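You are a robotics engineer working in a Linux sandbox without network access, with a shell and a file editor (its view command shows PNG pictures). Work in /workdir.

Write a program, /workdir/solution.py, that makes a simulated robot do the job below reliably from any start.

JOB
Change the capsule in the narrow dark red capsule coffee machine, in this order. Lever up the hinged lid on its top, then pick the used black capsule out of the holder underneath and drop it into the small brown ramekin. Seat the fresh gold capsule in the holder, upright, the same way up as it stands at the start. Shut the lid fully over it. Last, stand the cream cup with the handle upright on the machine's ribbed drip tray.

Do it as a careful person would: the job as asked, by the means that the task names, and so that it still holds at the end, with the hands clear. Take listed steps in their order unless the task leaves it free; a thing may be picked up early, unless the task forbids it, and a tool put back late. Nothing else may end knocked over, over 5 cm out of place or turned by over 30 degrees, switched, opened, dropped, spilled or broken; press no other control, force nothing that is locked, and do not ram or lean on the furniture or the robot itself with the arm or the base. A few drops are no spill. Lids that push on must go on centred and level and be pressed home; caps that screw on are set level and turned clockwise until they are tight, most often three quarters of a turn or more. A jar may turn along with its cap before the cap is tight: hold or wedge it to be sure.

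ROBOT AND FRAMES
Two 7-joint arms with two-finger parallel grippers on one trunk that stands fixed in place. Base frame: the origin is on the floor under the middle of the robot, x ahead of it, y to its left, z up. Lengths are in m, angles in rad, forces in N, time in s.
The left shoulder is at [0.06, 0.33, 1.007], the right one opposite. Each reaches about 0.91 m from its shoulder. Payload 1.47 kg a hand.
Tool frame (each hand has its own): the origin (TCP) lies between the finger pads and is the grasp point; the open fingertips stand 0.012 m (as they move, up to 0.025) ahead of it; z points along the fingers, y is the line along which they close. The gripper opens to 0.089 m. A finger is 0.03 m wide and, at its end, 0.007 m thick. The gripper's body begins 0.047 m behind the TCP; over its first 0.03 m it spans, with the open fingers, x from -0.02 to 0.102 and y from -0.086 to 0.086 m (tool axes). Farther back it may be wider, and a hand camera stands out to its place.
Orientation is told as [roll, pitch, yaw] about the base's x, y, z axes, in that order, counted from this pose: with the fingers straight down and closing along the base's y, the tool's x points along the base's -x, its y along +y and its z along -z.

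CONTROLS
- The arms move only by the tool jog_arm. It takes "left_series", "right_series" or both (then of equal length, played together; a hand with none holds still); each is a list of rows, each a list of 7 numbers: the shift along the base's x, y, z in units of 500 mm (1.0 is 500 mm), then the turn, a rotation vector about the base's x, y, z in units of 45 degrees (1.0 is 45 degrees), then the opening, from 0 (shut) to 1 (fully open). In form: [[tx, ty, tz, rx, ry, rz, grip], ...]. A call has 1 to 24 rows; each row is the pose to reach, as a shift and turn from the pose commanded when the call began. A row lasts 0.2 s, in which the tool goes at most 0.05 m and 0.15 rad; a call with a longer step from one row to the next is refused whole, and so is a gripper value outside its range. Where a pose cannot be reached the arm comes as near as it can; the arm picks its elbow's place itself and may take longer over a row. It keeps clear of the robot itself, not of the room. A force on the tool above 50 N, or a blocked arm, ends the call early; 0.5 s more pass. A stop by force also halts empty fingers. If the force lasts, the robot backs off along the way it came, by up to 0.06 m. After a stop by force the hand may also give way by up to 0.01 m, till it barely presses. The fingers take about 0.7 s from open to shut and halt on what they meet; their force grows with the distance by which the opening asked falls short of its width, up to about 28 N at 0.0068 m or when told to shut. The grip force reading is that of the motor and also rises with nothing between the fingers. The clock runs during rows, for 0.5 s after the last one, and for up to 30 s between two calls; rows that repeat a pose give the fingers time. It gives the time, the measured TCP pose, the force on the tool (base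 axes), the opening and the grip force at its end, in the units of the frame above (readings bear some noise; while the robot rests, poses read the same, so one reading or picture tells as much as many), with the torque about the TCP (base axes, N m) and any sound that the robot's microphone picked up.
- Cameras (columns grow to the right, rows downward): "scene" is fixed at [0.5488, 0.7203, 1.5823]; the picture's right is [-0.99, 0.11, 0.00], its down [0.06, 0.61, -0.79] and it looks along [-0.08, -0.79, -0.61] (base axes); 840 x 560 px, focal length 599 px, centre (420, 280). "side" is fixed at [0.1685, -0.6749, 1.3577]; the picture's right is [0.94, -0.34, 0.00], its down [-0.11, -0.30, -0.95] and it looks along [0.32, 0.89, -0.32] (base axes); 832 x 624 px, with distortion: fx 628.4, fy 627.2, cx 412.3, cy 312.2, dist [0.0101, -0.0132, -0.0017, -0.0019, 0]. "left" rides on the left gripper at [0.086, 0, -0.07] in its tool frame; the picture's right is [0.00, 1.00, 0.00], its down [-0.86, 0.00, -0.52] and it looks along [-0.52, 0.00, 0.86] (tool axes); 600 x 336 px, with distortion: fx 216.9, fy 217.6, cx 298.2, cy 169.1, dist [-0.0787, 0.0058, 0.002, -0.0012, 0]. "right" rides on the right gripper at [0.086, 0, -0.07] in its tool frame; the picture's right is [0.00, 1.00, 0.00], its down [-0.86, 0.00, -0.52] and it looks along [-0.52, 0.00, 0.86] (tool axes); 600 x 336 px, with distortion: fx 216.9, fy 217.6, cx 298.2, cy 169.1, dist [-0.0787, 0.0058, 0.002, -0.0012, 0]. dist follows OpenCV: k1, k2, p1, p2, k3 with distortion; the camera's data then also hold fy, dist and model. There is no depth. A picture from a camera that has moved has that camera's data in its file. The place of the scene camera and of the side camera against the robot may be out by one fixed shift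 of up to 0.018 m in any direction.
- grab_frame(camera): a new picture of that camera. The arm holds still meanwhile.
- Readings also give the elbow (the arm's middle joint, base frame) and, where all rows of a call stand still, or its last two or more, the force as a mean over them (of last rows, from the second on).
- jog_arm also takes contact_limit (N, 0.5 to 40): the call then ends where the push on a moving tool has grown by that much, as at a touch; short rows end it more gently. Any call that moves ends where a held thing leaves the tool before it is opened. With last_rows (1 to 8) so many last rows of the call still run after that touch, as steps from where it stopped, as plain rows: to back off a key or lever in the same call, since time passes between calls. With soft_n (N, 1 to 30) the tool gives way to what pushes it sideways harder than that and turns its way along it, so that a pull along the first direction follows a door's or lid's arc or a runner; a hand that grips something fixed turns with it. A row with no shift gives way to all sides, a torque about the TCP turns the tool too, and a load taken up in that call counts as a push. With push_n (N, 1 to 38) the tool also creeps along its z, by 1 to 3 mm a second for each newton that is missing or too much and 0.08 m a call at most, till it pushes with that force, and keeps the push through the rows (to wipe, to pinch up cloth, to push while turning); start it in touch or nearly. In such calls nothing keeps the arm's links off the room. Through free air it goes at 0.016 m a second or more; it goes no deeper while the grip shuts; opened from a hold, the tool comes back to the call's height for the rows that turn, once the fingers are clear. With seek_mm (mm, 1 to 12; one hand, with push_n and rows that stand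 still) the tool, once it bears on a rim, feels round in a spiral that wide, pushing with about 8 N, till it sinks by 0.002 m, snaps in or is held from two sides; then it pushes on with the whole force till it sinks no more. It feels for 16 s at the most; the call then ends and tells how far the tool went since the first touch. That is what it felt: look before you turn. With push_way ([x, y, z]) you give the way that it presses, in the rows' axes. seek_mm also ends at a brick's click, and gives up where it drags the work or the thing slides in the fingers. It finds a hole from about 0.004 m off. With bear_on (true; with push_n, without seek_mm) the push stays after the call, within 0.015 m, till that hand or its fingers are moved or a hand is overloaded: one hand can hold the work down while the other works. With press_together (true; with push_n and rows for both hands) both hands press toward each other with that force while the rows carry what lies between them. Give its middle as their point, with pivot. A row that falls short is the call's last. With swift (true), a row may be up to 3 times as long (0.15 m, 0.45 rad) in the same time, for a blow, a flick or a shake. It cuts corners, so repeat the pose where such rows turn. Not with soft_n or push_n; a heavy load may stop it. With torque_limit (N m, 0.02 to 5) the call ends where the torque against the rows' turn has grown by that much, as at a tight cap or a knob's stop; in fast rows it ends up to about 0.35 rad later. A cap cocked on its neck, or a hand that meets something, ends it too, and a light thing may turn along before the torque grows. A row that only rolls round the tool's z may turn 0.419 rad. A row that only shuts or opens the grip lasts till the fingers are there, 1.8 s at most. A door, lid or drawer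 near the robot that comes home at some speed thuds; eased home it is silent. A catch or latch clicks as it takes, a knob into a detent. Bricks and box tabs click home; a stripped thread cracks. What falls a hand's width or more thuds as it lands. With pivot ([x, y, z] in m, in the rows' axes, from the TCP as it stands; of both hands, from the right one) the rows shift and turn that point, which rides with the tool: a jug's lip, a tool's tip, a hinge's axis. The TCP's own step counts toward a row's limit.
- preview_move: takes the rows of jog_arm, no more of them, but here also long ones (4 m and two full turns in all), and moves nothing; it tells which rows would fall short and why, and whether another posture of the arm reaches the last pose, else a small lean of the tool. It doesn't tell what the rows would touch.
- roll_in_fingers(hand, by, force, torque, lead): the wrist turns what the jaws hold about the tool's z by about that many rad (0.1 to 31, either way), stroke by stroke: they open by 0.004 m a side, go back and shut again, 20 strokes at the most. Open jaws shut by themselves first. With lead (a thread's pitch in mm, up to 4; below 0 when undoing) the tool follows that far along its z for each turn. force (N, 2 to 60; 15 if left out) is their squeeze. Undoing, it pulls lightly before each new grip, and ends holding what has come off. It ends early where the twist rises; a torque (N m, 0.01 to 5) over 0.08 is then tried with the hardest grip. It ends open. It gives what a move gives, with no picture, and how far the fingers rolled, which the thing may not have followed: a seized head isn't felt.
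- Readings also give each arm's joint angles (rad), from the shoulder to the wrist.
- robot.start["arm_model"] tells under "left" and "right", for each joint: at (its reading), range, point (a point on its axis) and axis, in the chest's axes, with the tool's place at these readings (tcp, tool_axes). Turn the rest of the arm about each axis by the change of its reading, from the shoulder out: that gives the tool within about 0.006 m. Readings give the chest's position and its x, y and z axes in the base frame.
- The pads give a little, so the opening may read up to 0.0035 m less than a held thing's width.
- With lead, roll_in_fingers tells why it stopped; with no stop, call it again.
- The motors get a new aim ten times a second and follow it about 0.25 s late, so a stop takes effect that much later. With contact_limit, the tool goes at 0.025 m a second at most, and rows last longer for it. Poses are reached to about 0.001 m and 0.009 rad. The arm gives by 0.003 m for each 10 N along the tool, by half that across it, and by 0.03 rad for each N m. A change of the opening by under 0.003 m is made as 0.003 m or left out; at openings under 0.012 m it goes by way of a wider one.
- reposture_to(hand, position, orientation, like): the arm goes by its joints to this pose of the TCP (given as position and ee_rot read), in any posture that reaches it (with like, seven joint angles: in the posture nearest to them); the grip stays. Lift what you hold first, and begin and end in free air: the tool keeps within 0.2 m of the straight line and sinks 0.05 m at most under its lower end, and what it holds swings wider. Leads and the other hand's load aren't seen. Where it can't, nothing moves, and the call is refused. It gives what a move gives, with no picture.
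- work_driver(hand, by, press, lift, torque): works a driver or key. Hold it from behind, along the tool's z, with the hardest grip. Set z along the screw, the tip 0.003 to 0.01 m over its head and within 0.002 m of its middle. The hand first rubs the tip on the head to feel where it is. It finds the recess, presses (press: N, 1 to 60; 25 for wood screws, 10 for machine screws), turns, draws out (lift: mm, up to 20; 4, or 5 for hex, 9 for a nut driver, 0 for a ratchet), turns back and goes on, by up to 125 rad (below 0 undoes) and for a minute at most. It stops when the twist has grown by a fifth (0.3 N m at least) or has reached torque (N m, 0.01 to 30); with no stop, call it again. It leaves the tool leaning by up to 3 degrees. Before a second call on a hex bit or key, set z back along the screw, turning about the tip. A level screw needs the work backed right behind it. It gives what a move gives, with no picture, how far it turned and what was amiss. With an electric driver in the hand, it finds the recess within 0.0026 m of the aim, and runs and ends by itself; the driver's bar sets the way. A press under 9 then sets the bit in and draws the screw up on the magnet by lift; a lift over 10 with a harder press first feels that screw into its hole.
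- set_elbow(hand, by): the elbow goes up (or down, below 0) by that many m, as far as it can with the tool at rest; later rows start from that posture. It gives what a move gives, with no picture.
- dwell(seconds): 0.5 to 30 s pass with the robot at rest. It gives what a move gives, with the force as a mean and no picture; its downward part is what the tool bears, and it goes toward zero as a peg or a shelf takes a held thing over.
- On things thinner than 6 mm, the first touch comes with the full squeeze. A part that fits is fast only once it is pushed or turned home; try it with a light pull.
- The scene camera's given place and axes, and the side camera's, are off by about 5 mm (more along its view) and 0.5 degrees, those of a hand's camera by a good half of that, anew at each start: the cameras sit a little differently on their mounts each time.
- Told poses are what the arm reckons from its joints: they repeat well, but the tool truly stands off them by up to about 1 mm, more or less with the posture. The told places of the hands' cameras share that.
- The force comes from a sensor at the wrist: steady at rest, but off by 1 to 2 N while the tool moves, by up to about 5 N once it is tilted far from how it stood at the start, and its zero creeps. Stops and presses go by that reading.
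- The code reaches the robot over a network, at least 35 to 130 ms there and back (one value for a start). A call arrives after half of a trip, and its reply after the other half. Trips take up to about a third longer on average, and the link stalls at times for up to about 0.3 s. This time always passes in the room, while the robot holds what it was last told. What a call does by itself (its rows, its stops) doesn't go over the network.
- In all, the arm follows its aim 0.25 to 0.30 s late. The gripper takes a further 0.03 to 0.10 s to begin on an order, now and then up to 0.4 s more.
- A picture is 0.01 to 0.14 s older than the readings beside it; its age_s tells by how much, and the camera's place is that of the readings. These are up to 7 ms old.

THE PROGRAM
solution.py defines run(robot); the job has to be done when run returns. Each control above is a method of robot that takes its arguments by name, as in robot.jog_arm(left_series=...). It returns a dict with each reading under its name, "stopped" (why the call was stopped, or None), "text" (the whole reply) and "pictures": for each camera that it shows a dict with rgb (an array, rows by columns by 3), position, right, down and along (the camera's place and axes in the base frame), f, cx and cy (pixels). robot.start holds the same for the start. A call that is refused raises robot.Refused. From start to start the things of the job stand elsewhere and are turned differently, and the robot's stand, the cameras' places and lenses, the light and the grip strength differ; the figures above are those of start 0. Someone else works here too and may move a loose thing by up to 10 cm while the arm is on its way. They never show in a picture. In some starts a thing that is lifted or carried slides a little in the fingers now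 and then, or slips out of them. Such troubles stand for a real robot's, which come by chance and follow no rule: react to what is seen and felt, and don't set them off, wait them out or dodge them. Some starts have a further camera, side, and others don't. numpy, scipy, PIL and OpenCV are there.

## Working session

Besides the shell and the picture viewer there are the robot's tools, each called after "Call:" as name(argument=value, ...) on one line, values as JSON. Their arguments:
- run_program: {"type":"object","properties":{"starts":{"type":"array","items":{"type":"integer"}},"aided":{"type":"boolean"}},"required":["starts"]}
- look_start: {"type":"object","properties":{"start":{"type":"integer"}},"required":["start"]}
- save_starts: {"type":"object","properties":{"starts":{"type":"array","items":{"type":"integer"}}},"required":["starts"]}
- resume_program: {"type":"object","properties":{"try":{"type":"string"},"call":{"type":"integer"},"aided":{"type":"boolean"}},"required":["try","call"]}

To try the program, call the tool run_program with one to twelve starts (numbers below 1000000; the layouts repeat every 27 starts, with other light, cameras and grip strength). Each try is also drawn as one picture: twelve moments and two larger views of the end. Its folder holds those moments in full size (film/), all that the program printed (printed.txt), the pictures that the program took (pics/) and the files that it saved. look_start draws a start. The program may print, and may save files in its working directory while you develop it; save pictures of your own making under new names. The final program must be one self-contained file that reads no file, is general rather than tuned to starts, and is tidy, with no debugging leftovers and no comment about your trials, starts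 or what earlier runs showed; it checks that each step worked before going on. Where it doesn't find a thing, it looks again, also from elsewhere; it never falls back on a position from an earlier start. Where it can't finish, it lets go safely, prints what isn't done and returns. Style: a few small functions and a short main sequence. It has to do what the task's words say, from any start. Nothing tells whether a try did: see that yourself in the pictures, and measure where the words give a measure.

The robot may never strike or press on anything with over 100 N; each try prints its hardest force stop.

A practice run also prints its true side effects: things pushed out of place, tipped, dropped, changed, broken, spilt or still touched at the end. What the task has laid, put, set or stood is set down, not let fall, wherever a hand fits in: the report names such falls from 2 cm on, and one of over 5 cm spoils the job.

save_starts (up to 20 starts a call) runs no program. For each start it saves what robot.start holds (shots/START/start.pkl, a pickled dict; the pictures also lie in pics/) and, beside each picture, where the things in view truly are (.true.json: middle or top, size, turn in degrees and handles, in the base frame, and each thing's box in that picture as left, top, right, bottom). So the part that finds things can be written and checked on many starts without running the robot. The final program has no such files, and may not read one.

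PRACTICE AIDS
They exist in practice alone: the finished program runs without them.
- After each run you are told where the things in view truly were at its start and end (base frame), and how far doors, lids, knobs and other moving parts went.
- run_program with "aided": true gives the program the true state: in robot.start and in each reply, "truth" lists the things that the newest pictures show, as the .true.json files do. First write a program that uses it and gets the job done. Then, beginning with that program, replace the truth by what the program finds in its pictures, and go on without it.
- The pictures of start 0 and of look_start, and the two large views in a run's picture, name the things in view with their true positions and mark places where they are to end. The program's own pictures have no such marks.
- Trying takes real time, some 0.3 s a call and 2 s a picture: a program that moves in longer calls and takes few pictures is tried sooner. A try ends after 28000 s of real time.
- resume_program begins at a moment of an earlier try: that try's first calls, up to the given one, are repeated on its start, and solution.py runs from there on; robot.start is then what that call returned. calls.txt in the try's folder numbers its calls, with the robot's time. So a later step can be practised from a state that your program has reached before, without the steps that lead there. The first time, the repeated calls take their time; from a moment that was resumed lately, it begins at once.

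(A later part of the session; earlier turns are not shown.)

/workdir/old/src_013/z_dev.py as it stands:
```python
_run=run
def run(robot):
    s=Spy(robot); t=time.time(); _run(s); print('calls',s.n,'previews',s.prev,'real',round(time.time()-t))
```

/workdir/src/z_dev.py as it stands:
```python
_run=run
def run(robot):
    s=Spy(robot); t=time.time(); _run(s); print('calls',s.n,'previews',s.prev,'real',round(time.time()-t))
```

```bash
cd /workdir && ls && cat mk.sh && wc -l src/* && cat src/a_base.py
```

```text
__pycache__
cap.py
data.py
devlib.py
e.py
geo.py
kin.py
lst.py
mk.sh
mont.py
old
pics
pl.py
plan_test.py
runs
shots
solution.py
src
start0
t.py
t_c.py
t_g.py
t_h.py
t_l.py
t_v.py
t_v2.py
tab.py
tr.py
v
cd /workdir/src; case $1 in stub) cat a_base.py b_room.py c_stub.py d_steps.py z_dev.py;; esac > ../solution.py; cd ..; python3 -m py_compile solution.py
  152 src/a_base.py
   84 src/b_room.py
  126 src/c_mod.py
   56 src/c_stub.py
  120 src/c_view.py
  367 src/d_steps.py
    3 src/z_dev.py
  908 total
"""Changes the capsule in the coffee machine and stands the cup on its drip tray.

Lengths are in m and angles in degrees. The machine's frame has its origin under the middle of
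the capsule holder, u toward the wall and v to the left; heights count from the floor.
A pose is a vector: the TCP's x, y, z, then the angles that `axes` takes.
"""
from itertools import product

import cv2
import numpy as np
from scipy.optimize import least_squares
from scipy.spatial.distance import cdist
from scipy.spatial.transform import Rotation

COUNTER, TRAY, HOLDER_FLOOR, HOLDER_TOP = .86, .88, 1.065, 1.08
HINGE, BAR = np.array([.043, 0, 1.092]), np.array([-.113, 0, .006])
LID_OPEN = 80
RAMEKIN_RADIUS, RAMEKIN_HEIGHT = .041, .042
CUP_RADIUS, CUP_HEIGHT, HANDLE_REACH = .0475, .077, .085
FULL_GAP, FINGERTIP = .089, .025
UP = np.array([0., 0, 1])


class Stuck(Exception):
    """A step cannot be done."""


# ---------------------------------------------------------------- poses and arms

def toward(yaw):
    return np.array([np.cos(np.radians(yaw)), np.sin(np.radians(yaw)), 0])


def wrap(angle):
    return (angle + 180) % 360 - 180


def pose(point, yaw, tilt, roll=0, lean=0, slew=0):
    return np.r_[point, yaw, tilt, roll, lean, slew]


def axes(p):
    """Tool axes: fingers tilted toward yaw, leant sideways, rolled, and slewed about the closing line."""
    yaw, tilt, roll, lean, slew = p[3:]
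    return (Rotation.from_euler('ZXY', [yaw, lean, 180 - tilt], degrees=True)
            * Rotation.from_euler('ZY', [roll, slew], degrees=True)).as_matrix()


def shifted(p, by):
    return np.r_[p[:3] + by, p[3:]]


def backed(p, by):
    return shifted(p, -by * axes(p)[:, 2])


def between(path, step, turn):
    """The poses along a path after its first, at most step and turn apart."""
    poses = []
    for a, b in zip(path, path[1:]):
        change = b - a
        count = int(max(np.linalg.norm(change[:3]) / step, np.abs(change[3:]).sum() / turn)) + 1
        poses += [a + change * (k + 1) / count for k in range(count)]
    return poses


class Arm:
    def __init__(self, robot, side):
        self.robot, self.side, self.sign = robot, side, 1 if side == 'left' else -1
        self.shoulder = np.array([.06, .33 * self.sign, 1.007])
        self.rest = pose([.33, .28 * self.sign, 1.25], 15 * self.sign, 0)
        self.rest_joints = [.55 + .18 * self.sign, -.5, -.2 - .1 * self.sign, 1.64, -.1, 2., -2.55]
        self.read(robot.start)
        self.pose, self.aim = pose(self.place, 0, 0), self.axes
        self.opening, self.clicked = FULL_GAP, False

    def read(self, reply):
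        self.place = np.array(reply[self.side + '_position'])
        self.axes = Rotation.from_euler('xyz', reply[self.side + '_ee_rot']).as_matrix() * [-1, 1, -1]
        self.gap = reply[self.side + '_finger_gap']
        self.force = np.array(reply[self.side + '_ft_force'])
        self.joints = np.array(reply[self.side + '_joint angles'])

    def measured_pose(self, planned):
        """Where the tool is, told in angles near to those of the nearest planned pose."""
        def misfit(angles):
            return Rotation.from_matrix(axes(np.r_[0, 0, 0, angles]) @ self.axes.T).as_rotvec(degrees=True)

        angles = min((p[3:] for p in planned), key=lambda a: np.linalg.norm(misfit(a)))
        if np.linalg.norm(misfit(angles)) > 1:
            angles = least_squares(lambda a: np.r_[misfit(a), .02 * (a - angles)], angles).x
        return np.r_[self.place, angles]

    def bearing(self, point):
        """The direction in which a point lies from the shoulder."""
        return np.degrees(np.arctan2(*(point[:3] - self.shoulder)[1::-1]))

    def row(self, p):
        turn = Rotation.from_matrix(axes(p) @ self.aim.T).as_rotvec(degrees=True)
        return np.r_[(p[:3] - self.pose[:3]) / .5, turn / 45, self.opening / FULL_GAP].tolist()

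    def spans(self, p):
        """Whether the wrist is neither too near to the shoulder nor too far from it."""
        return .25 < np.linalg.norm(backed(p, .247)[:3] - self.shoulder) < .69

    def reaches(self, path):
        """Whether the arm can follow a path from where it is."""
        if not all(map(self.spans, path)):
            return False
        path = path if len(path) < 12 else [*path[:2], *path[2:-1:len(path) // 8], path[-1]]
        rows = [self.row(p) for p in between([self.pose, *path], .3, 60)]
        return f'{self.side} hand would fall short' not in self.robot.preview_move(**{self.side + '_series': rows[-24:]})

    def move(self, *path, step=.04, loaded=False, **options):
        """Follows a path in rows of at most this step; returns why it ended early, or None."""
        poses = between([self.pose, *path], step, min(7.5, step * 400))
        while poses:
            part, poses = poses[:20], poses[20:]
            reply = self.robot.jog_arm(**{self.side + '_series': [self.row(p) for p in part]}, **options)
            self.read(reply)
            self.clicked |= 'heard: click' in reply['text']
            self.pose, self.aim = part[-1], axes(part[-1])
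            if reply['stopped'] or not loaded and np.linalg.norm(self.place - self.pose[:3]) > .005:
                self.pose = self.measured_pose(part)
                self.aim = self.axes
                return reply['stopped'] or 'fell short'
        return None

    def go(self, *path, **options):
        """Follows a path through free air."""
        trouble = self.move(*path, **options)
        if trouble == 'fell short':
            trouble = self.move(path[-1], **options)
        if trouble:
            raise Stuck(f'the {self.side} arm was stopped on its way ({trouble})')

    def unwind(self):
        """Goes to the resting place by the joints, which undoes a twisted posture."""
        self.read(self.robot.reposture_to(hand=self.side, position=self.rest[:3].tolist(), like=self.rest_joints,
                                          orientation=[0, 0, float(np.radians(self.rest[3]))]))
        self.pose, self.aim = self.rest, axes(self.rest)

    def touch(self, target, force):
        """Creeps toward a pose; tells whether the hand met something."""
        return self.move(target, step=.004, contact_limit=force) is not None

    def fingers(self, opening):
        self.opening = opening
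        self.move(self.pose, loaded=True)
        return self.gap
```

```bash
cd /workdir && cat src/b_room.py && cat src/c_stub.py && cat src/z_dev.py
```

```text
# ---------------------------------------------------------------- the room and the way through it

def box_points(x0, x1, y, z0, z1):
    return list(product(*(np.linspace(a, b, int((b - a) / .03) + 2) for a, b in ((x0, x1), (-y, y), (z0, z1)))))


# In tool axes: fingers, knuckles, body, motor box, camera and wrist.
HAND = np.array([point for box in (
    (-.015, .015, .025, -.02, .02), (-.018, .018, .048, -.07, -.03), (-.033, .033, .045, -.17, -.08),
    (-.057, -.035, .02, -.13, -.09), (.076, .106, .022, -.1, -.073), (-.04, .04, .04, -.29, -.17),
) for point in box_points(*box)])

# In the machine's frame: counter, tray, body, head, spout, handle, and the strips along the wall
# on both sides, where other appliances stand.
FIXED = np.array([
    [(-.32, -2, 0), (.4, 2, COUNTER)], [(-.071, -.06, 0), (.05, .06, TRAY)], [(.04, -.06, 0), (.3, .06, 1.09)],
    [(-.044, -.048, 1.025), (.05, .048, 1.11)], [(-.014, -.014, 1.01), (.014, .014, 1.03)],
    [(-.074, -.035, 1.09), (0, .035, 1.105)],
    [(-.055, -2, 0), (.4, -.215, 1.2)], [(-.02, .19, 0), (.4, 2, 1.3)]])


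class Room:
    """The two arms and where the things were last seen."""

    def __init__(self, robot):
        self.robot = robot
        self.left, self.right = Arm(robot, 'left'), Arm(robot, 'right')
        self.origin = self.yaw = None
        self.ramekin = self.cup = self.handle = None
        self.lid = 0

    def at(self, u, v, z):
        return self.origin + u * toward(self.yaw) + v * toward(self.yaw + 90) + z * UP

    def local(self, points):
        return (points - self.origin) @ np.array([toward(self.yaw), toward(self.yaw + 90), UP]).T

    def arms_by_distance(self, point):
        return sorted((self.left, self.right), key=lambda arm: np.linalg.norm(arm.shoulder - point))

    def clearance(self, points, ignore=''):
        """The least distance from the points to the furniture, the cup and the ramekin."""
        local = self.local(points)[:, None]
        least = np.linalg.norm(local - np.clip(local, FIXED[:, 0], FIXED[:, 1]), axis=2).min()
        posts = []
        if self.ramekin is not None and ignore != 'ramekin':
            posts += [(self.ramekin, RAMEKIN_RADIUS, RAMEKIN_HEIGHT)]
        if self.cup is not None and ignore != 'cup':
            posts += [(self.cup, CUP_RADIUS, CUP_HEIGHT), (self.cup + .065 * toward(self.handle), .02, CUP_HEIGHT)]
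        for foot, radius, height in posts:
            beside = np.linalg.norm((points - foot)[:, :2], axis=1) - radius
            above = points[:, 2] - foot[2] - height
            least = min(least, np.hypot(beside.clip(0), above.clip(0)).min())
        return least

    def hand_clear(self, *poses, margin=.008, ignore='', fingers=False):
        """Whether the hand keeps off everything at these poses; the fingers only count if asked."""
        points = HAND if fingers else HAND[HAND[:, 2] < -.025]
        return all(self.clearance(p[:3] + points @ axes(p).T, ignore) > margin for p in poses)


def hands_apart(one, other):
    a, b = (p[:3] + HAND @ axes(p).T for p in (one, other))
    return cdist(a, b).min()


def first_reached(arm, paths):
    """The first of the paths that the arm can follow from where it is, or None."""
    return next((path for path in paths if arm.reaches(path)), None)


def withdraw(room, arm):
    """Brings a hand that is free of the work to its resting place."""
    u, v, z = room.local(arm.pose[:3])
    front = np.r_[room.at(min(u, -.15), v, z if u > -.15 else max(z, 1.02)), arm.pose[3:]]
    arm.move(front)
    if arm.reaches([arm.rest]):
        arm.move(arm.rest)
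    else:
        arm.move(np.r_[arm.rest[:2] + .3 * (front[:2] - arm.rest[:2]), max(z, 1.15), front[3:]])
    if np.abs(arm.joints - arm.rest_joints).max() > .8 or np.linalg.norm(arm.place - arm.rest[:3]) > .01:
        arm.unwind()


# ---- dev stubs
import pickle,sys,time
np.set_printoptions(precision=4,suppress=True,linewidth=200)
class Spy:
    def __init__(s,robot):
        s.r=robot; s.start=robot.start; s.Refused=robot.Refused; s.n=0; s.T={}; s.log=open('log.txt','w'); s.k=0; s.prev=0; s.last={}; s.see(robot.start,'start')
    def see(s,r,name):
        if r.get('truth'):
            names=[t['name'] for t in r['truth']]
            for i,t in enumerate(r['truth']):
                n=t['name']
                if n=='coffee capsule':
                    old={k:np.array(s.T[k]['centre']) for k in('used','gold') if k in s.T}
                    if 'gold' not in old: n='gold'
                    elif names.count(n)==2:
                        o=[u for u in r['truth'] if u['name']==n and u is not t][0]; d=lambda x,k:np.linalg.norm(old[k]-x['centre']) if k in old else 0
                        n='gold' if min(d(t,'gold'),d(o,'used') if 'used' in old else 9)<=min(d(o,'gold'),d(t,'used') if 'used' in old else 9) else 'used'
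                    else: n='used' if 'used' not in old and np.linalg.norm(old['gold']-t['centre'])>.15 else min(old,key=lambda k:np.linalg.norm(old[k]-t['centre']))
                s.T[n]=t
    def __getattr__(s,name):
        def call(**kw):
            r=getattr(s.r,name)(**kw); s.n+=1; s.see(r,name)
            f=sys._getframe(1); who=[]
            while f and f.f_code.co_name!='run': who.append(f.f_code.co_name); f=f.f_back
            who='<'.join([w for w in who if w not in('move','<genexpr>','reaches','shot','go','first_reached')][:2])
            if name=='preview_move':
                s.prev+=1; print(s.n,'preview',who,[str(v)[:150] for k,v in r.items() if 'short' in k],file=s.log,flush=True); return r
            h='left' if 'left_series' in kw or kw.get('camera',kw.get('hand'))=='left' else 'right'
            now={k[-6:]:(f"{np.round(t.get('centre',t.get('top')),3).tolist()}/{t.get('tilt','')}/{t.get('yaw','')}" if 'now' not in t else f"{t['now']}") for k,t in s.T.items() if k in('used','gold','ramekin','breakfast cup','capsule holder','capsule machine lid','capsule dish')}
            tr=' '.join(k+v for k,v in now.items() if s.last.get(k)!=v).replace(', ',','); s.last=now
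            if name=='grab_frame': print(s.n,'pic',kw['camera'],who,tr,file=s.log,flush=True); return r
            print(s.n,f"{r['t']:.1f}",name[:3],h[0],who,np.array(r[h+'_position']),'F',np.round(r[h+'_ft_force'],1),'o',round(np.linalg.norm(r[('left' if h=='right' else 'right')+'_ft_force'])),'g',r[h+'_finger_gap'],'q',np.round(r[h+'_joint angles'],1),str(r['stopped'] or '').replace('stopped in row','STOP').replace('the force on the tool changed by as much as was asked','touch').split('; the comm')[0][:150],[l[:80] for l in r['text'].split('\n') if l.startswith('heard')] or '',tr,file=s.log,flush=True)
            return r
        return call
def shot(room,cam,tag):
    R=room.robot; r=R.grab_frame(camera=cam); p=dict(r['pictures'][cam]); R.k+=1
    p['png']=cv2.imencode('.png',p.pop('rgb'))[1]; p['T']=dict(R.T); p['reply']={k:v for k,v in r.items() if k not in('pictures','truth')}; p['cam']=cam
    pickle.dump(p,open(f'p{R.k:02d}_{tag}_{cam}.pkl','wb'))
def note(room,arm,tag): shot(room,arm.side,tag)
def set_machine(room):
    t=room.robot.T['capsule holder']; room.origin=np.array(t['top'])*[1,1,0]; room.yaw=t['yaw']+90
def set_things(room):
    T=room.robot.T; room.ramekin=np.r_[T['ramekin']['centre'][:2],COUNTER]; t=T['breakfast cup']; room.handle=t['yaw']; room.cup=np.r_[t['centre'][:2],t['foot_top_z'][0]]-.0185*toward(t['yaw'])
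def find_machine(room): set_machine(room)
def find_machine_closely(room,arm):
    arm.go(pose(room.at(-.17,0,1.13),room.yaw,30)); shot(room,arm.side,'machine'); set_machine(room)
def find_holder(room,arm): shot(room,arm.side,'holder'); set_machine(room)
def find_loose_things(room):
    for c in ('scene','left','right'): shot(room,c,'things')
    set_things(room)
def find_ramekin(room,arm): shot(room,arm.side,'ramekin'); set_things(room)
def find_cup(room,arm): shot(room,arm.side,'cup'); set_things(room)
def find_fresh_capsule(room,arm):
    shot(room,arm.side if arm else 'scene','gold'); t=room.robot.T['gold']
    if t['tilt']>20: raise Stuck(f"gold lies {t['centre']} {t['tilt']}")
    return np.r_[t['centre'][:2],t['foot_top_z'][0]]
_run=run
def run(robot):
    s=Spy(robot); t=time.time(); _run(s); print('calls',s.n,'previews',s.prev,'real',round(time.time()-t))
```

```bash
cd /workdir && cat src/d_steps.py
```

```text
# ---------------------------------------------------------------- the lid

def bar_pose(room, arm, angle):
    """The pinch on the lid's bar, with the wrist slewed toward the arm's own side."""
    bar = HINGE + Rotation.from_euler('y', angle, degrees=True).apply(BAR)
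    return backed(pose(room.at(*bar), room.yaw, 93 - .51 * angle, -90 * arm.sign, slew=25), .012)


def bar_arc(room, arm, start, end):
    return [bar_pose(room, arm, angle) for angle in np.linspace(start, end, int(abs(end - start) / 8) + 2)]


def pinch_bar(room, arm):
    grasp = bar_pose(room, arm, room.lid)
    arm.opening = .032
    arm.go(backed(grasp, .09), backed(grasp, .035))
    arm.go(grasp, step=.01, contact_limit=5)
    if not .005 < arm.fingers(0) < .016:
        raise Stuck('the fingers missed the bar of the lid')


def release_bar(room, arm):
    arm.fingers(.032)
    arm.go(backed(arm.pose, .07), step=.02)


def hold_down(room, arm, lifter):
    """Bears on a front corner of the drip tray, as the machine is lighter than its catch is stiff."""
    tip = room.at(-.055, .04 * arm.sign, TRAY)
    angles = [*product((28, 22, 35), (40, 30, 50), (15, 45, 75)), *product((55, 50), (10, 25, 40), (90, 120))]
    presses = [backed(pose(tip, room.yaw - arm.sign * yaw, tilt, -arm.sign * roll), FINGERTIP + .004)
               for tilt, yaw, roll in angles]
    path = first_reached(arm, ([shifted(p, .1 * UP - .09 * toward(p[3])), shifted(p, .025 * UP), p] for p in presses
                               if room.hand_clear(p, margin=.005) and hands_apart(p, bar_pose(room, lifter, 0)) > .015))
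    if path is None:
        raise Stuck('no way to hold the machine down')
    arm.opening = 0
    arm.go(*path[:2])
    if not arm.touch(shifted(path[2], -.015 * UP), 4):
        raise Stuck('the drip tray was not felt')
    arm.move(*[arm.pose] * 10, loaded=True, push_n=28, push_way=[0, 0, -1], bear_on=True)
    return path[0]


def release_catch(room, arm):
    """Pulls the pinched bar up until the lid follows; a lower elbow lets the arm pull harder."""
    shut, pinch = arm.place[2], arm.pose
    for _ in range(3):
        for _ in range(14):
            pull = .005 * UP + .0003 * arm.force * [1, 1, 0]
            stopped = arm.move(shifted(arm.pose, pull), loaded=True)
            if arm.place[2] > shut + .014 and arm.gap > .004:
                room.lid = np.degrees(np.arcsin((arm.place[2] - shut) / -BAR[0]))
                return
            if stopped or arm.force[2] < -45 or arm.gap < .004:
                break
        arm.move(pinch, step=.01, loaded=True)
        room.robot.set_elbow(hand=arm.side, by=-.025)
    raise Stuck('the catch of the lid does not give')


def open_lid(room):
    lifter, holder = room.arms_by_distance(room.origin)
    find_loose_things(room)
    find_machine_closely(room, lifter)
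    withdraw(room, lifter)
    way_back = hold_down(room, holder, lifter)
    pinch_bar(room, lifter)
    release_catch(room, lifter)
    lifter.move(*bar_arc(room, lifter, room.lid + 3, LID_OPEN), step=.015, loaded=True)
    room.lid = LID_OPEN
    release_bar(room, lifter)
    holder.move(shifted(holder.pose, .04 * UP), step=.008)
    holder.go(way_back)
    withdraw(room, holder)


def shut_lid(room):
    arm = room.arms_by_distance(room.origin)[0]
    pinch_bar(room, arm)
    arm.move(*bar_arc(room, arm, room.lid, 8), step=.012, loaded=True)
    arm.clicked = False
    for angle in range(4, -22, -2):
        if arm.move(bar_pose(room, arm, angle), loaded=True) or arm.clicked:
            break
    room.lid = 0
    arm.move(bar_pose(room, arm, 0), step=.01, loaded=True)
    release_bar(room, arm)
    withdraw(room, arm)
    if not arm.clicked:
        raise Stuck('the catch of the lid did not click')


# ---------------------------------------------------------------- the capsules

CAPSULE_TILT, CAPSULE_GAP, CAPSULE_BELOW = 30, .04, .042


def over(foot, yaw, height, back=0):
    """The pose over a capsule's foot in which it is held, raised by height."""
    return pose(foot + (CAPSULE_BELOW + height) * UP - (back + .0015) * toward(yaw), yaw, CAPSULE_TILT)


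def holds_capsule(arm):
    return .015 < arm.gap < .04


def take_used_capsule(room, arm):
    arm.opening = FULL_GAP
    arm.go(over(room.at(0, 0, HOLDER_FLOOR), room.yaw, .068, .03))
    find_holder(room, arm)
    seat = room.at(0, 0, HOLDER_FLOOR)
    arm.opening = CAPSULE_GAP
    arm.go(over(seat, room.yaw, .02))
    note(room, arm, 'hover')
    arm.touch(over(seat, room.yaw, -.006), 2)
    arm.go(shifted(arm.pose, .001 * UP))
    arm.fingers(0)
    if not holds_capsule(arm):
        raise Stuck('the fingers missed the used capsule')
    arm.go(over(seat, room.yaw, .012), over(seat, room.yaw, .028), over(seat, room.yaw, .028, .095), step=.025)


def low_way(room, arm, start, end):
    """The stops of the lowest straight way between two poses on which a held capsule touches nothing."""
    for height in np.arange(.93, 1.06, .008):
        stops = [np.r_[p[:2], height, p[3:]] for p in (start, end)]
        way = between([stops[0], *stops], .03, 15)
        if room.hand_clear(*way, margin=.012) and room.clearance(np.array(way)[:, :3] - .02 * UP) > .03:
            return stops
    return None


def drop_paths(room, arm):
    """Ways to bring a held capsule into the ramekin, the lowest first."""
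    bearing = arm.bearing(room.ramekin)
    yaws = sorted(np.arange(-15, 91, 15) * arm.sign + bearing, key=lambda yaw: abs(yaw - room.yaw))
    for height, tilt, yaw in product((.024, .036, .048), (20, 30, 10, 40, 50), yaws):
        drop = backed(pose(room.ramekin + (height + .015) * UP, yaw, tilt), .022)
        drop = shifted(drop, -axes(drop)[:, 0] * .013)
        if not room.hand_clear(drop, ignore='ramekin'):
            continue
        u, v, _ = room.local(drop[:3])
        gate = np.r_[room.at(min(u, -.1), v, 0), drop[3:]]
        way = low_way(room, arm, arm.pose, gate)
        if way:
            yield [*way, np.r_[drop[:2], way[1][2], drop[3:]], drop]


def drop_in_ramekin(room, arm):
    for _ in range(4):
        path = first_reached(arm, drop_paths(room, arm))
        if path is None:
            raise Stuck('the ramekin is out of reach')
        planned = room.ramekin
        arm.go(*path[:-1])
        find_ramekin(room, arm)
        if np.linalg.norm(room.ramekin - planned) < .01:
            break
        arm.go(path[1])
    _, gate, above, drop = [shifted(p, room.ramekin - planned) for p in path]
    arm.go(above)
    arm.touch(drop, 2)
    arm.fingers(.036)
    arm.go(shifted(above, .03 * UP), step=.02)
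    note(room, arm, 'dropped')
    arm.go(shifted(gate, .05 * UP))


def remove_used_capsule(room):
    arm = room.arms_by_distance(room.origin)[0]
    if room.robot.T.get('used',{'centre':[0,0,2]})['centre'][2]<1.05:
        find_loose_things(room); print('used fell', room.robot.T['used']['centre'], room.robot.T['used']['tilt']); return
    take_used_capsule(room, arm)
    drop_in_ramekin(room, arm)


def take_fresh_capsule(room, arm):
    foot = find_fresh_capsule(room, None)
    arm.opening = FULL_GAP
    for _ in range(4):
        yaws = sorted(np.arange(0, 91, 10) * arm.sign + arm.bearing(foot), key=lambda yaw: abs(yaw - room.yaw))
        path = first_reached(arm, ([over(foot, yaw, .068, .03), over(foot, yaw, 0)]
                                   for yaw in yaws if room.hand_clear(over(foot, yaw, 0))))
        if path is None:
            raise Stuck('the fresh capsule is out of reach')
        arm.go(path[0])
        planned, foot = foot, find_fresh_capsule(room, arm)
        if np.linalg.norm(foot - planned) < .015:
            break
    yaw = path[0][3]
    arm.opening = CAPSULE_GAP
    arm.go(over(foot, yaw, .02))
    if np.linalg.norm(find_fresh_capsule(room, arm) - foot) > .004:
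        raise Stuck('the fresh capsule has moved')
    arm.touch(over(foot, yaw, -.001), 2)
    arm.fingers(0)


def seat_fresh_capsule(room):
    arm = room.arms_by_distance(room.origin)[0]
    take_fresh_capsule(room, arm)
    if not holds_capsule(arm):
        raise Stuck('the fresh capsule is not in the fingers')
    seat = room.at(0, 0, HOLDER_FLOOR)
    front = over(seat, room.yaw, .03, .095)
    arm.go(shifted(arm.pose, .01 * UP), *low_way(room, arm, arm.pose, front), front, over(seat, room.yaw, .03))
    note(room, arm, 'seat1')
    arm.touch(over(seat, room.yaw, -.006), 2)
    arm.fingers(.03)
    arm.go(over(seat, room.yaw, .02), step=.01)
    arm.opening = FULL_GAP
    arm.go(over(seat, room.yaw, .068, .03))
    note(room, arm, 'seated')


# ---------------------------------------------------------------- the cup

def rim_pose(foot, yaw, tilt, side):
    """The pinch on the cup's rim, on the left (side 1) or right (side -1) of the approach."""
    point = foot + .045 * toward(yaw + 90 * side) + (CUP_HEIGHT - .002) * UP - .01 * np.sin(np.radians(tilt)) * toward(yaw)
    return pose(point, yaw, tilt, lean=-7 * side)


def cup_points(foot):
    return np.array([foot + radius * toward(angle) + z * UP for angle in range(0, 360, 30)
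                     for radius, z in ((.025, .008), (.04, .025), (CUP_RADIUS, .045), (CUP_RADIUS, CUP_HEIGHT))])


def handle_points(foot, handle):
    return np.array([foot + reach * toward(handle) + z * UP for reach, z in ((.06, .025), (HANDLE_REACH, .045), (.08, .068))])


def cup_routes(room, foot, goal, gates):
    """Routes for the cup's foot, by one of the gates and if need be round the ramekin, the lowest first."""
    detours = [[]] + [[room.ramekin + .115 * toward(angle)] for angle in range(0, 360, 45)]
    for lift, detour, gate in product(COUNTER + np.array([.015, .035, .055]), detours, gates):
        stops = [np.r_[stop[:2], max(lift, stop[2] + .012)] for stop in (foot, *detour, gate)] + [goal + .012 * UP]
        route = np.array(between([stops[0], *stops], .025, 1))
        local = room.local(route)
        if local[1:, 0].min() > min(-.255, local[0, 0]) - .001 and all(room.clearance(cup_points(point), 'cup') > .01 for point in route[3:]):
            yield route


def cup_ways(room, cup, goal, gates, yaws, tilt, side):
    """Paths for the hand that carry a cup (foot, handle direction) to the goal."""
    foot, handle = cup
    ends = [(start, end) for start, end in yaws
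            if abs(wrap(handle - start - 90 * side)) > 48
            and room.hand_clear(rim_pose(foot, start, tilt, side), rim_pose(goal, end, tilt, side), ignore='cup')
            and room.clearance(handle_points(goal, handle + end - start), 'cup') > .007]
    for route in cup_routes(room, foot, goal, gates) if ends else ():
        for start, end in ends:
            turning = np.linspace(start, end, max(2, len(route) - 4))
            yaws = np.r_[turning, [end] * 4][:len(route)]
            hands = [rim_pose(point, yaw, tilt, side) for point, yaw in zip(route, yaws)]
            if room.hand_clear(*hands, ignore='cup') and all(
                    room.clearance(handle_points(point, handle + yaw - start), 'cup') > .007
                    for point, yaw in zip(route[3:], yaws[3:])):
                grasp = rim_pose(foot, start, tilt, side)
                yield [shifted(grasp, .045 * UP), grasp, *hands, rim_pose(goal, end, tilt, side)]


def ways_to_tray(room, arm, cup):
    goal = room.at(-.023, 0, TRAY)
    gates = [goal - .11 * toward(room.yaw - arm.sign * angle) for angle in (35, 65, 0, 90)]
    pairs = sorted(product(range(-60, 41, 10), (25, 35, 15, 45)), key=lambda pair: abs(pair[0]) + abs(pair[1] - 25))
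    yaws = [(room.yaw - arm.sign * start, room.yaw - arm.sign * end) for start, end in pairs]
    yaws = [(start, end) for start, end in yaws if arm.sign * (start - arm.bearing(cup[0])) > -15
            and arm.spans(rim_pose(cup[0], start, 50, -arm.sign))]
    return cup_ways(room, cup, goal, gates, yaws, 50, -arm.sign)


def ways_to_stage(room, arm):
    """Ways to stand the cup down where, and so turned that, it can be taken on to the tray."""
    spots = [room.at(u, arm.sign * v, COUNTER) for u, v in product((-.19, -.15, -.22), np.arange(0, .45, .05))]
    spots = [spot for spot in spots if np.linalg.norm((spot - arm.shoulder)[:2]) > .43]
    turns = [wrap(room.yaw - arm.sign * angle - room.handle) for angle in (150, 195, 240)]
    for spot, turn in product(sorted(spots, key=lambda spot: np.linalg.norm(spot - room.cup)), sorted(turns, key=abs)):
        middles = arm.bearing(room.cup) + arm.sign * np.array([90, 110, 70, 130, 150])
        yaws = [(middle - turn / 2, middle + turn / 2) for middle in middles]
        for side in (1, -1):
            way = next(cup_ways(room, (room.cup, room.handle), spot, [spot], yaws, 0, side), None)
            if way and next(ways_to_tray(room, arm, (spot, room.handle + turn)), None):
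                yield way


def view_cup(room, arm):
    for _ in range(3):
        planned = room.cup
        bearing = arm.bearing(planned)
        path = first_reached(arm, ([pose(planned + .2 * UP - .03 * toward(bearing), bearing + arm.sign * 15, tilt)] for tilt in (10, 0, 25, 40)))
        if path is None:
            raise Stuck('the cup is out of reach')
        arm.opening = FULL_GAP
        arm.go(*path)
        find_cup(room, arm)
        if np.linalg.norm(room.cup - planned) < .04:
            break


def carry_cup(room, arm, path):
    above, grasp, *carry, place = path
    arm.opening = .032
    arm.go(shifted(above, .03 * UP), above)
    planned = room.cup
    find_cup(room, arm)
    if np.linalg.norm(room.cup - planned) > .006:
        raise Stuck('the cup has moved')
    arm.touch(grasp, 3)
    if not .003 < arm.fingers(0) < .02:
        raise Stuck('the fingers missed the rim of the cup')
    arm.go(*carry, step=.035)
    note(room, arm, 'cupheld')
    arm.touch(shifted(place, -.01 * UP), 3)
    arm.fingers(.026)


def serve_cup(room):
    find_loose_things(room)
    arm = room.arms_by_distance(room.cup)[0]
    for _ in range(3):
        view_cup(room, arm)
        path = first_reached(arm, ways_to_tray(room, arm, (room.cup, room.handle)))
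        if path is not None:
            carry_cup(room, arm, path)
            arm.go(backed(arm.pose, .06), step=.015)
            withdraw(room, arm)
            note(room, arm, 'end')
            return
        path = first_reached(arm, ways_to_stage(room, arm))
        if path is None:
            raise Stuck('no way to carry the cup')
        carry_cup(room, arm, path)
        arm.go(backed(arm.pose, .08), step=.02)
        find_cup(room, arm)
    raise Stuck('the cup could not be brought to the tray')


def let_go(room):
    """Opens the hands and takes them out of the way."""
    for arm in (room.left, room.right):
        if np.linalg.norm(arm.pose[:3] - arm.rest[:3]) > .01:
            arm.fingers(max(arm.opening, .036))
            arm.move(backed(arm.pose, .05), step=.015)
            withdraw(room, arm)


def run(robot):
    room = Room(robot)
    find_machine(room)
    for arm in (room.left, room.right):
        arm.go(arm.rest)
    for step in (open_lid, remove_used_capsule, seat_fresh_capsule, shut_lid, serve_cup):
        for attempt in range(3):
            try:
                step(room)
                break
            except Stuck as trouble:
                print(robot.n, step.__name__, str(trouble)[:150])
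                try:
                    let_go(room)
                except Stuck as t:
                    print('let_go', t); return
        else:
            print('Not done:', step.__name__)
            return
```

```bash
cd /workdir && cat src/c_view.py && cat src/c_mod.py
```

```text
# ---------------------------------------------------------------- pictures

class View:
    """A picture, as colours (log red/green, log blue/green, log green) and edges, with its camera."""

    def __init__(self, picture, mount=(0, 0, 0)):
        self.axes = np.array([picture['right'], picture['down'], picture['along']])
        self.place = picture['position'] + mount @ self.axes
        self.focus = np.array([picture['f'], picture.get('fy', picture['f'])])
        self.centre = np.array([picture['cx'], picture['cy']])
        self.lens = picture.get('dist', np.zeros(5))
        light = cv2.GaussianBlur(np.log(picture['rgb'].astype(np.float32) + 8), (0, 0), .8)
        red, green, blue = cv2.split(light)
        self.colours, self.paleness, self.masks = np.dstack([red - green, blue - green, green]), blue - red, {}
        dx, dy = (cv2.Sobel(light, -1, *order, scale=1 / 8) for order in ((1, 0), (0, 1)))
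        self.edges = np.dstack([(dx * dx).sum(2), (dx * dy).sum(2), (dy * dy).sum(2)])

    def pixels(self, points):
        seen = (points - self.place) @ self.axes.T
        depth = np.maximum(seen[..., 2], .01)
        x, y = (np.clip(seen[..., k] / depth, -2, 2) for k in (0, 1))
        k1, k2, p1, p2, _ = self.lens
        square = x * x + y * y
        scale = 1 + square * (k1 + k2 * square) + 2 * (p1 * y + p2 * x)
        pixels = np.stack([x * scale + p2 * square, y * scale + p1 * square], -1) * self.focus + self.centre
        return pixels.astype(np.float32)

    def sample(self, layer, points):
        """A layer's values at rows of points; zero outside the picture."""
        return cv2.remap(layer, self.pixels(points), None, cv2.INTER_LINEAR)

    def share(self, colour, points):
        """For each row of points, the share of them that has the colour."""
        if colour not in self.masks:
            low, high = np.float32(colour).T
            self.masks[colour] = np.clip(np.minimum(self.colours - low, high - self.colours).min(2) / .1 + .5, 0, 1)
        return self.sample(self.masks[colour], points).mean(-1)

    def edge(self, lines):
        """For each row of strokes, how clearly edges run along them."""
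        ends = self.pixels(lines)
        x, y = np.moveaxis(ends[..., 1, :] - ends[..., 0, :], -1, 0)
        xx, xy, yy = np.moveaxis(cv2.remap(self.edges, ends.mean(-2), None, cv2.INTER_LINEAR), -1, 0)
        along = np.clip((xx * x * x + 2 * xy * x * y + yy * y * y) / (x * x + y * y + 1e-9), 0, xx + yy)
        return ((xx + yy - along) ** .25 - along ** .25).mean(-1)

    def outline(self, body, place):
        """The strokes round a convex body as it shows at a place, and points just within and beyond them."""
        points = placed(body, place)[0]
        hull = cv2.convexHull(self.pixels(points), returnPoints=False).ravel()
        lines = strokes(points[np.r_[hull, hull[0]]], length=.002)
        middles = lines.mean(1)
        outward = np.cross(lines[:, 1] - lines[:, 0], middles - self.place)
        outward *= .0025 / np.linalg.norm(outward, axis=1, keepdims=True)
        return lines, middles - outward, middles + outward


def strokes(*lines, length=.005):
    """Cuts lines, each given by its corners, into short strokes of two points."""
    pieces = []
    for line in lines:
        for a, b in zip(line, line[1:]):
            cuts = np.linspace(a, b, int(np.linalg.norm(np.subtract(b, a)) / length) + 2)
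            pieces += zip(cuts, cuts[1:])
    return np.array(pieces)


def mirrored(*lines):
    return [np.multiply(line, [1, side, 1]) for line in lines for side in (1, -1)]


def ring(radius, height, count=24):
    return np.array([radius * toward(angle) + height * UP for angle in np.linspace(0, 360, count + 1)])


def turned(*profile):
    return np.concatenate([ring(radius, height)[1:] for radius, height in profile])


def placed(points, places):
    """A model's points for each of one or more places (x, y, z, yaw)."""
    places = np.atleast_2d(places)
    turns = Rotation.from_euler('z', places[:, 3:], degrees=True).as_matrix()
    moved = points.reshape(-1, 3) @ turns.transpose(0, 2, 1) + places[:, None, :3]
    return moved.reshape(len(places), *points.shape)


def best(score, guess, spans, steps, rounds=3):
    """Searches ever finer grids round a guess; returns the numbers with the highest score, and that score."""
    for _ in range(rounds):
        counts = np.round(np.divide(spans, steps))
        grid = guess + np.array(list(product(*(np.arange(-n, n + 1) for n in counts)))) * steps
        scores = np.concatenate([score(part) for part in np.array_split(grid, len(grid) // 500 + 1)])
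        guess, spans, steps = grid[scores.argmax()], np.minimum(spans, steps), np.divide(steps, 2)
    return guess, scores.max()


# The camera's place and the outline of the open fingers, in tool axes.
CAMERA = np.array([.086, 0, -.07])
FINGERS = strokes(*mirrored(
    [(-.0158, .0444, -.018), (-.0148, .0444, .008)], [(-.011, .0444, .0112), (.011, .0444, .0112)],
    [(.015, .0455, .0088), (.015, .0495, .0095)], [(.015, .051, .005), (.015, .054, -.018)]), length=.002)


def hand_view(arm, picture=None):
    """A picture from a hand's camera; where the open fingers appear in it tells how it sits on its mount."""
    picture = picture or arm.robot.grab_frame(camera=arm.side)['pictures'][arm.side]
    if arm.gap > FULL_GAP - .001:
        arm.open_pictures.append(picture['rgb'])
        view = View({**picture, 'rgb': np.mean(arm.open_pictures, 0)})
        fingers = arm.place + FINGERS @ arm.axes.T
        arm.mount, _ = best(lambda mounts: view.edge(fingers - (mounts @ view.axes)[:, None, None]),
                            0, (.007, .007, .01), (.001, .001, .001))
    return View(picture, arm.mount)


def scene_view(room):
    return View(room.robot.grab_frame(camera='scene')['pictures']['scene'])


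# ---------------------------------------------------------------- what the things look like

# Bounds of colours, as a View has them.
CRIMSON = (.45, 2), (.03, 1), (2, 5)
BROWN = (.4, .85), (-1.1, -.4), (2.8, 4.75)
CREAM = (-.14, .1), (-.2, .08), (4.2, 6)
GOLD = (.12, .55), (-1.6, -.52), (2.5, 6)
BLACK = (-.25, .25), (-.3, .3), (0, 3.6)

# In the machine's frame: points within its red parts, and its edges.
RED_PARTS = np.array([*product((.06, .11, .16), (-.045, .045), (.9, .96, 1.02, 1.07)),
                      *product((-.035, 0, .03), (-.04, 0, .04), (1.035, 1.055))])
FRONT_EDGES = mirrored([(-.034, 0, 1.08), (-.034, .036, 1.08)], [(-.034, 0, 1.066), (-.034, .036, 1.066)],
                       [(-.039, .0475, 1.034), (-.039, .0475, 1.058)], [(-.042, 0, 1.0275), (-.042, .04, 1.0275)])
MACHINE_EDGES = strokes(*FRONT_EDGES, *mirrored(
    [(-.076, 0, .86), (-.076, .06, .86)], [(-.07, .063, .868), (.045, .063, .868)],
    [(-.071, 0, .88), (-.071, .055, .88)], [(.05, 0, .88), (.05, .055, .88)],
    [(.052, .06, .9), (.052, .06, 1.)]), length=.01)
HOLDER_EDGES = strokes(*FRONT_EDGES, *mirrored(
    [(-.022, 0, 1.08), (-.022, .022, 1.08), (.022, .022, 1.08)],
    [(-.034, .0392, 1.08), (.034, .0392, 1.08), (.034, .015, 1.08)]))

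# From the hinge of the shut lid: the middle line of its bar, and the edges of the bar's legs.
BAR_LINE = strokes([BAR - (0, .02, 0), BAR + (0, .02, 0)], length=.003)
BAR_LEGS = strokes(*mirrored(*([(-.087, v, .006), (-.103, v, .006)] for v in (.0248, .0338))))

# From their feet: the cup, its handle, and a capsule standing and lying with its flange toward x.
CUP_BODY = turned((.022, 0), (.036, .018), (.0445, .04), (.049, .076))
CUP_HANDLE = np.concatenate([turned((.0024, -.0038), (.0045, 0), (.0024, .0038))[::2] + (reach, 0, z) for reach, z in (
    (.045, .057), (.062, .06), (.074, .052), (.076, .043), (.065, .031), (.04, .024))])
STANDING = turned((.0185, .001), (.012, .0225), (.006, .026), (.001, .027))
LYING = Rotation.from_euler('y', -107.6, degrees=True).apply(STANDING) + (.01, 0, .018)


class Vessel:
    """Shows as an edge along its rim, with none just beyond, and as its colour within."""
    level, distance = .26, .22

    def __init__(self, name, radius, height, colour):
        self.name, self.height, self.colour = name, height, colour
        self.rim, self.beyond = (strokes(ring(r, height, 32), length=.02) for r in (radius, radius + .01))
        self.within = np.r_[ring(.8 * radius, height, 10), ring(.45 * radius, .6 * height, 5)]

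    def score(self, view, places):
        edges = view.edge(placed(self.rim, places)) - .5 * view.edge(placed(self.beyond, places))
        return edges + .2 * view.share(self.colour, placed(self.within, places)) - .1


class Capsule:
    """Shows as a spot of its colour."""
    level, distance, height = .6, .18, .014
    within, beyond = np.r_[ring(.009, height, 8), ring(.004, height, 4)], ring(.032, height, 16)

    def __init__(self, name, colour):
        self.name, self.colour = name, colour

    def score(self, view, places):
        return view.share(self.colour, placed(self.within, places)) - view.share(self.colour, placed(self.beyond, places))

    def fit(self, view, body, place):
        """Shifts the body from a place till its outline fits; returns the place and how well it fits."""
        lines, within, beyond = view.outline(body, place)

        def score(shifts):
            step = view.share(self.colour, placed(within, shifts)) - view.share(self.colour, placed(beyond, shifts))
            return view.edge(placed(lines, shifts)) + step / 2

        shift, fit = best(score, 0, (.012, .012, 0, 0), (.002, .002, 1, 1))
        return place + shift, fit

    def attitude(self, view, near):
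        """The capsule's foot, and the direction of its flange if it lies, else None."""
        standing, fit = self.fit(view, STANDING, np.r_[near + .002 * UP, 0])
        lying, other = max((self.fit(view, LYING, np.r_[near + .002 * UP, yaw]) for yaw in range(0, 360, 10)),
                           key=lambda result: result[1])
        return (standing[:3], None) if fit > other else (lying[:3], lying[3])


RAMEKIN, CUP = Vessel('ramekin', .039, .043, BROWN), Vessel('cup', .048, .078, CREAM)
USED, FRESH = Capsule('used capsule', BLACK), Capsule('fresh capsule', GOLD)


def handle_direction(view, foot):
    """The direction in which a pale stub stands out from the cup."""
    cup = cv2.convexHull(view.pixels(foot + CUP_BODY))

    def score(yaw):
        lines, within, beyond = view.outline(CUP_HANDLE, np.r_[foot, yaw])
        seen = np.array([cv2.pointPolygonTest(cup, pixel, True) < -3 for pixel in view.pixels(within).tolist()])
        paler = np.subtract(*view.sample(view.paleness, np.array([within, beyond])))
        signs = np.minimum(view.edge(lines[:, None]), .2) + 2 * paler.clip(-.08, .08) - .06
        return signs[seen].sum() / np.sqrt(seen.sum() + 5)

    return max(range(0, 360, 3), key=score)


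def on_lid(points, angle):
    """Points of the shut lid, from its hinge, in the machine's frame when it is opened by the angle."""
    return HINGE + points @ Rotation.from_euler('y', angle, degrees=True).as_matrix().T


def lid_angle(room, view):
    def score(angle):
        bar = on_lid(BAR_LINE, angle)
        lines = np.r_[on_lid(BAR_LEGS, angle), bar + .0047 * UP, bar - .0047 * UP]
        return view.edge(placed(lines, np.r_[room.origin, room.yaw]))[0]

    return max(range(LID_OPEN + 1), key=score)


def locate(room, thing, views, near=None, misses=()):
    """The foot of a thing on the counter or the tray, near a place if one is given; None if it does not show."""
    def places(grid):
        u, v = grid.T[..., None]
        return np.c_[room.at(u, v, np.where((abs(u + .01) < .06) & (abs(v) < .06), TRAY, COUNTER)), 0 * u]

    def score(grid):
        feet = places(grid)
        allowed = (abs(grid[:, 0] + .12) < .19) & np.all([np.linalg.norm(feet[:, :3] - miss, axis=1) > .04 for miss in misses], 0)
        return np.linalg.norm([thing.score(view, feet).clip(0) for view in views], 3, axis=0) * allowed

    middle, spans = ((-.12, -.1), (.19, .58)) if near is None else (room.local(near)[:2], (.13, .13))
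    spot, clearness = best(score, middle, spans, (.004, .004))
    return places(spot[None])[0, :3] if clearness > thing.level else None
```

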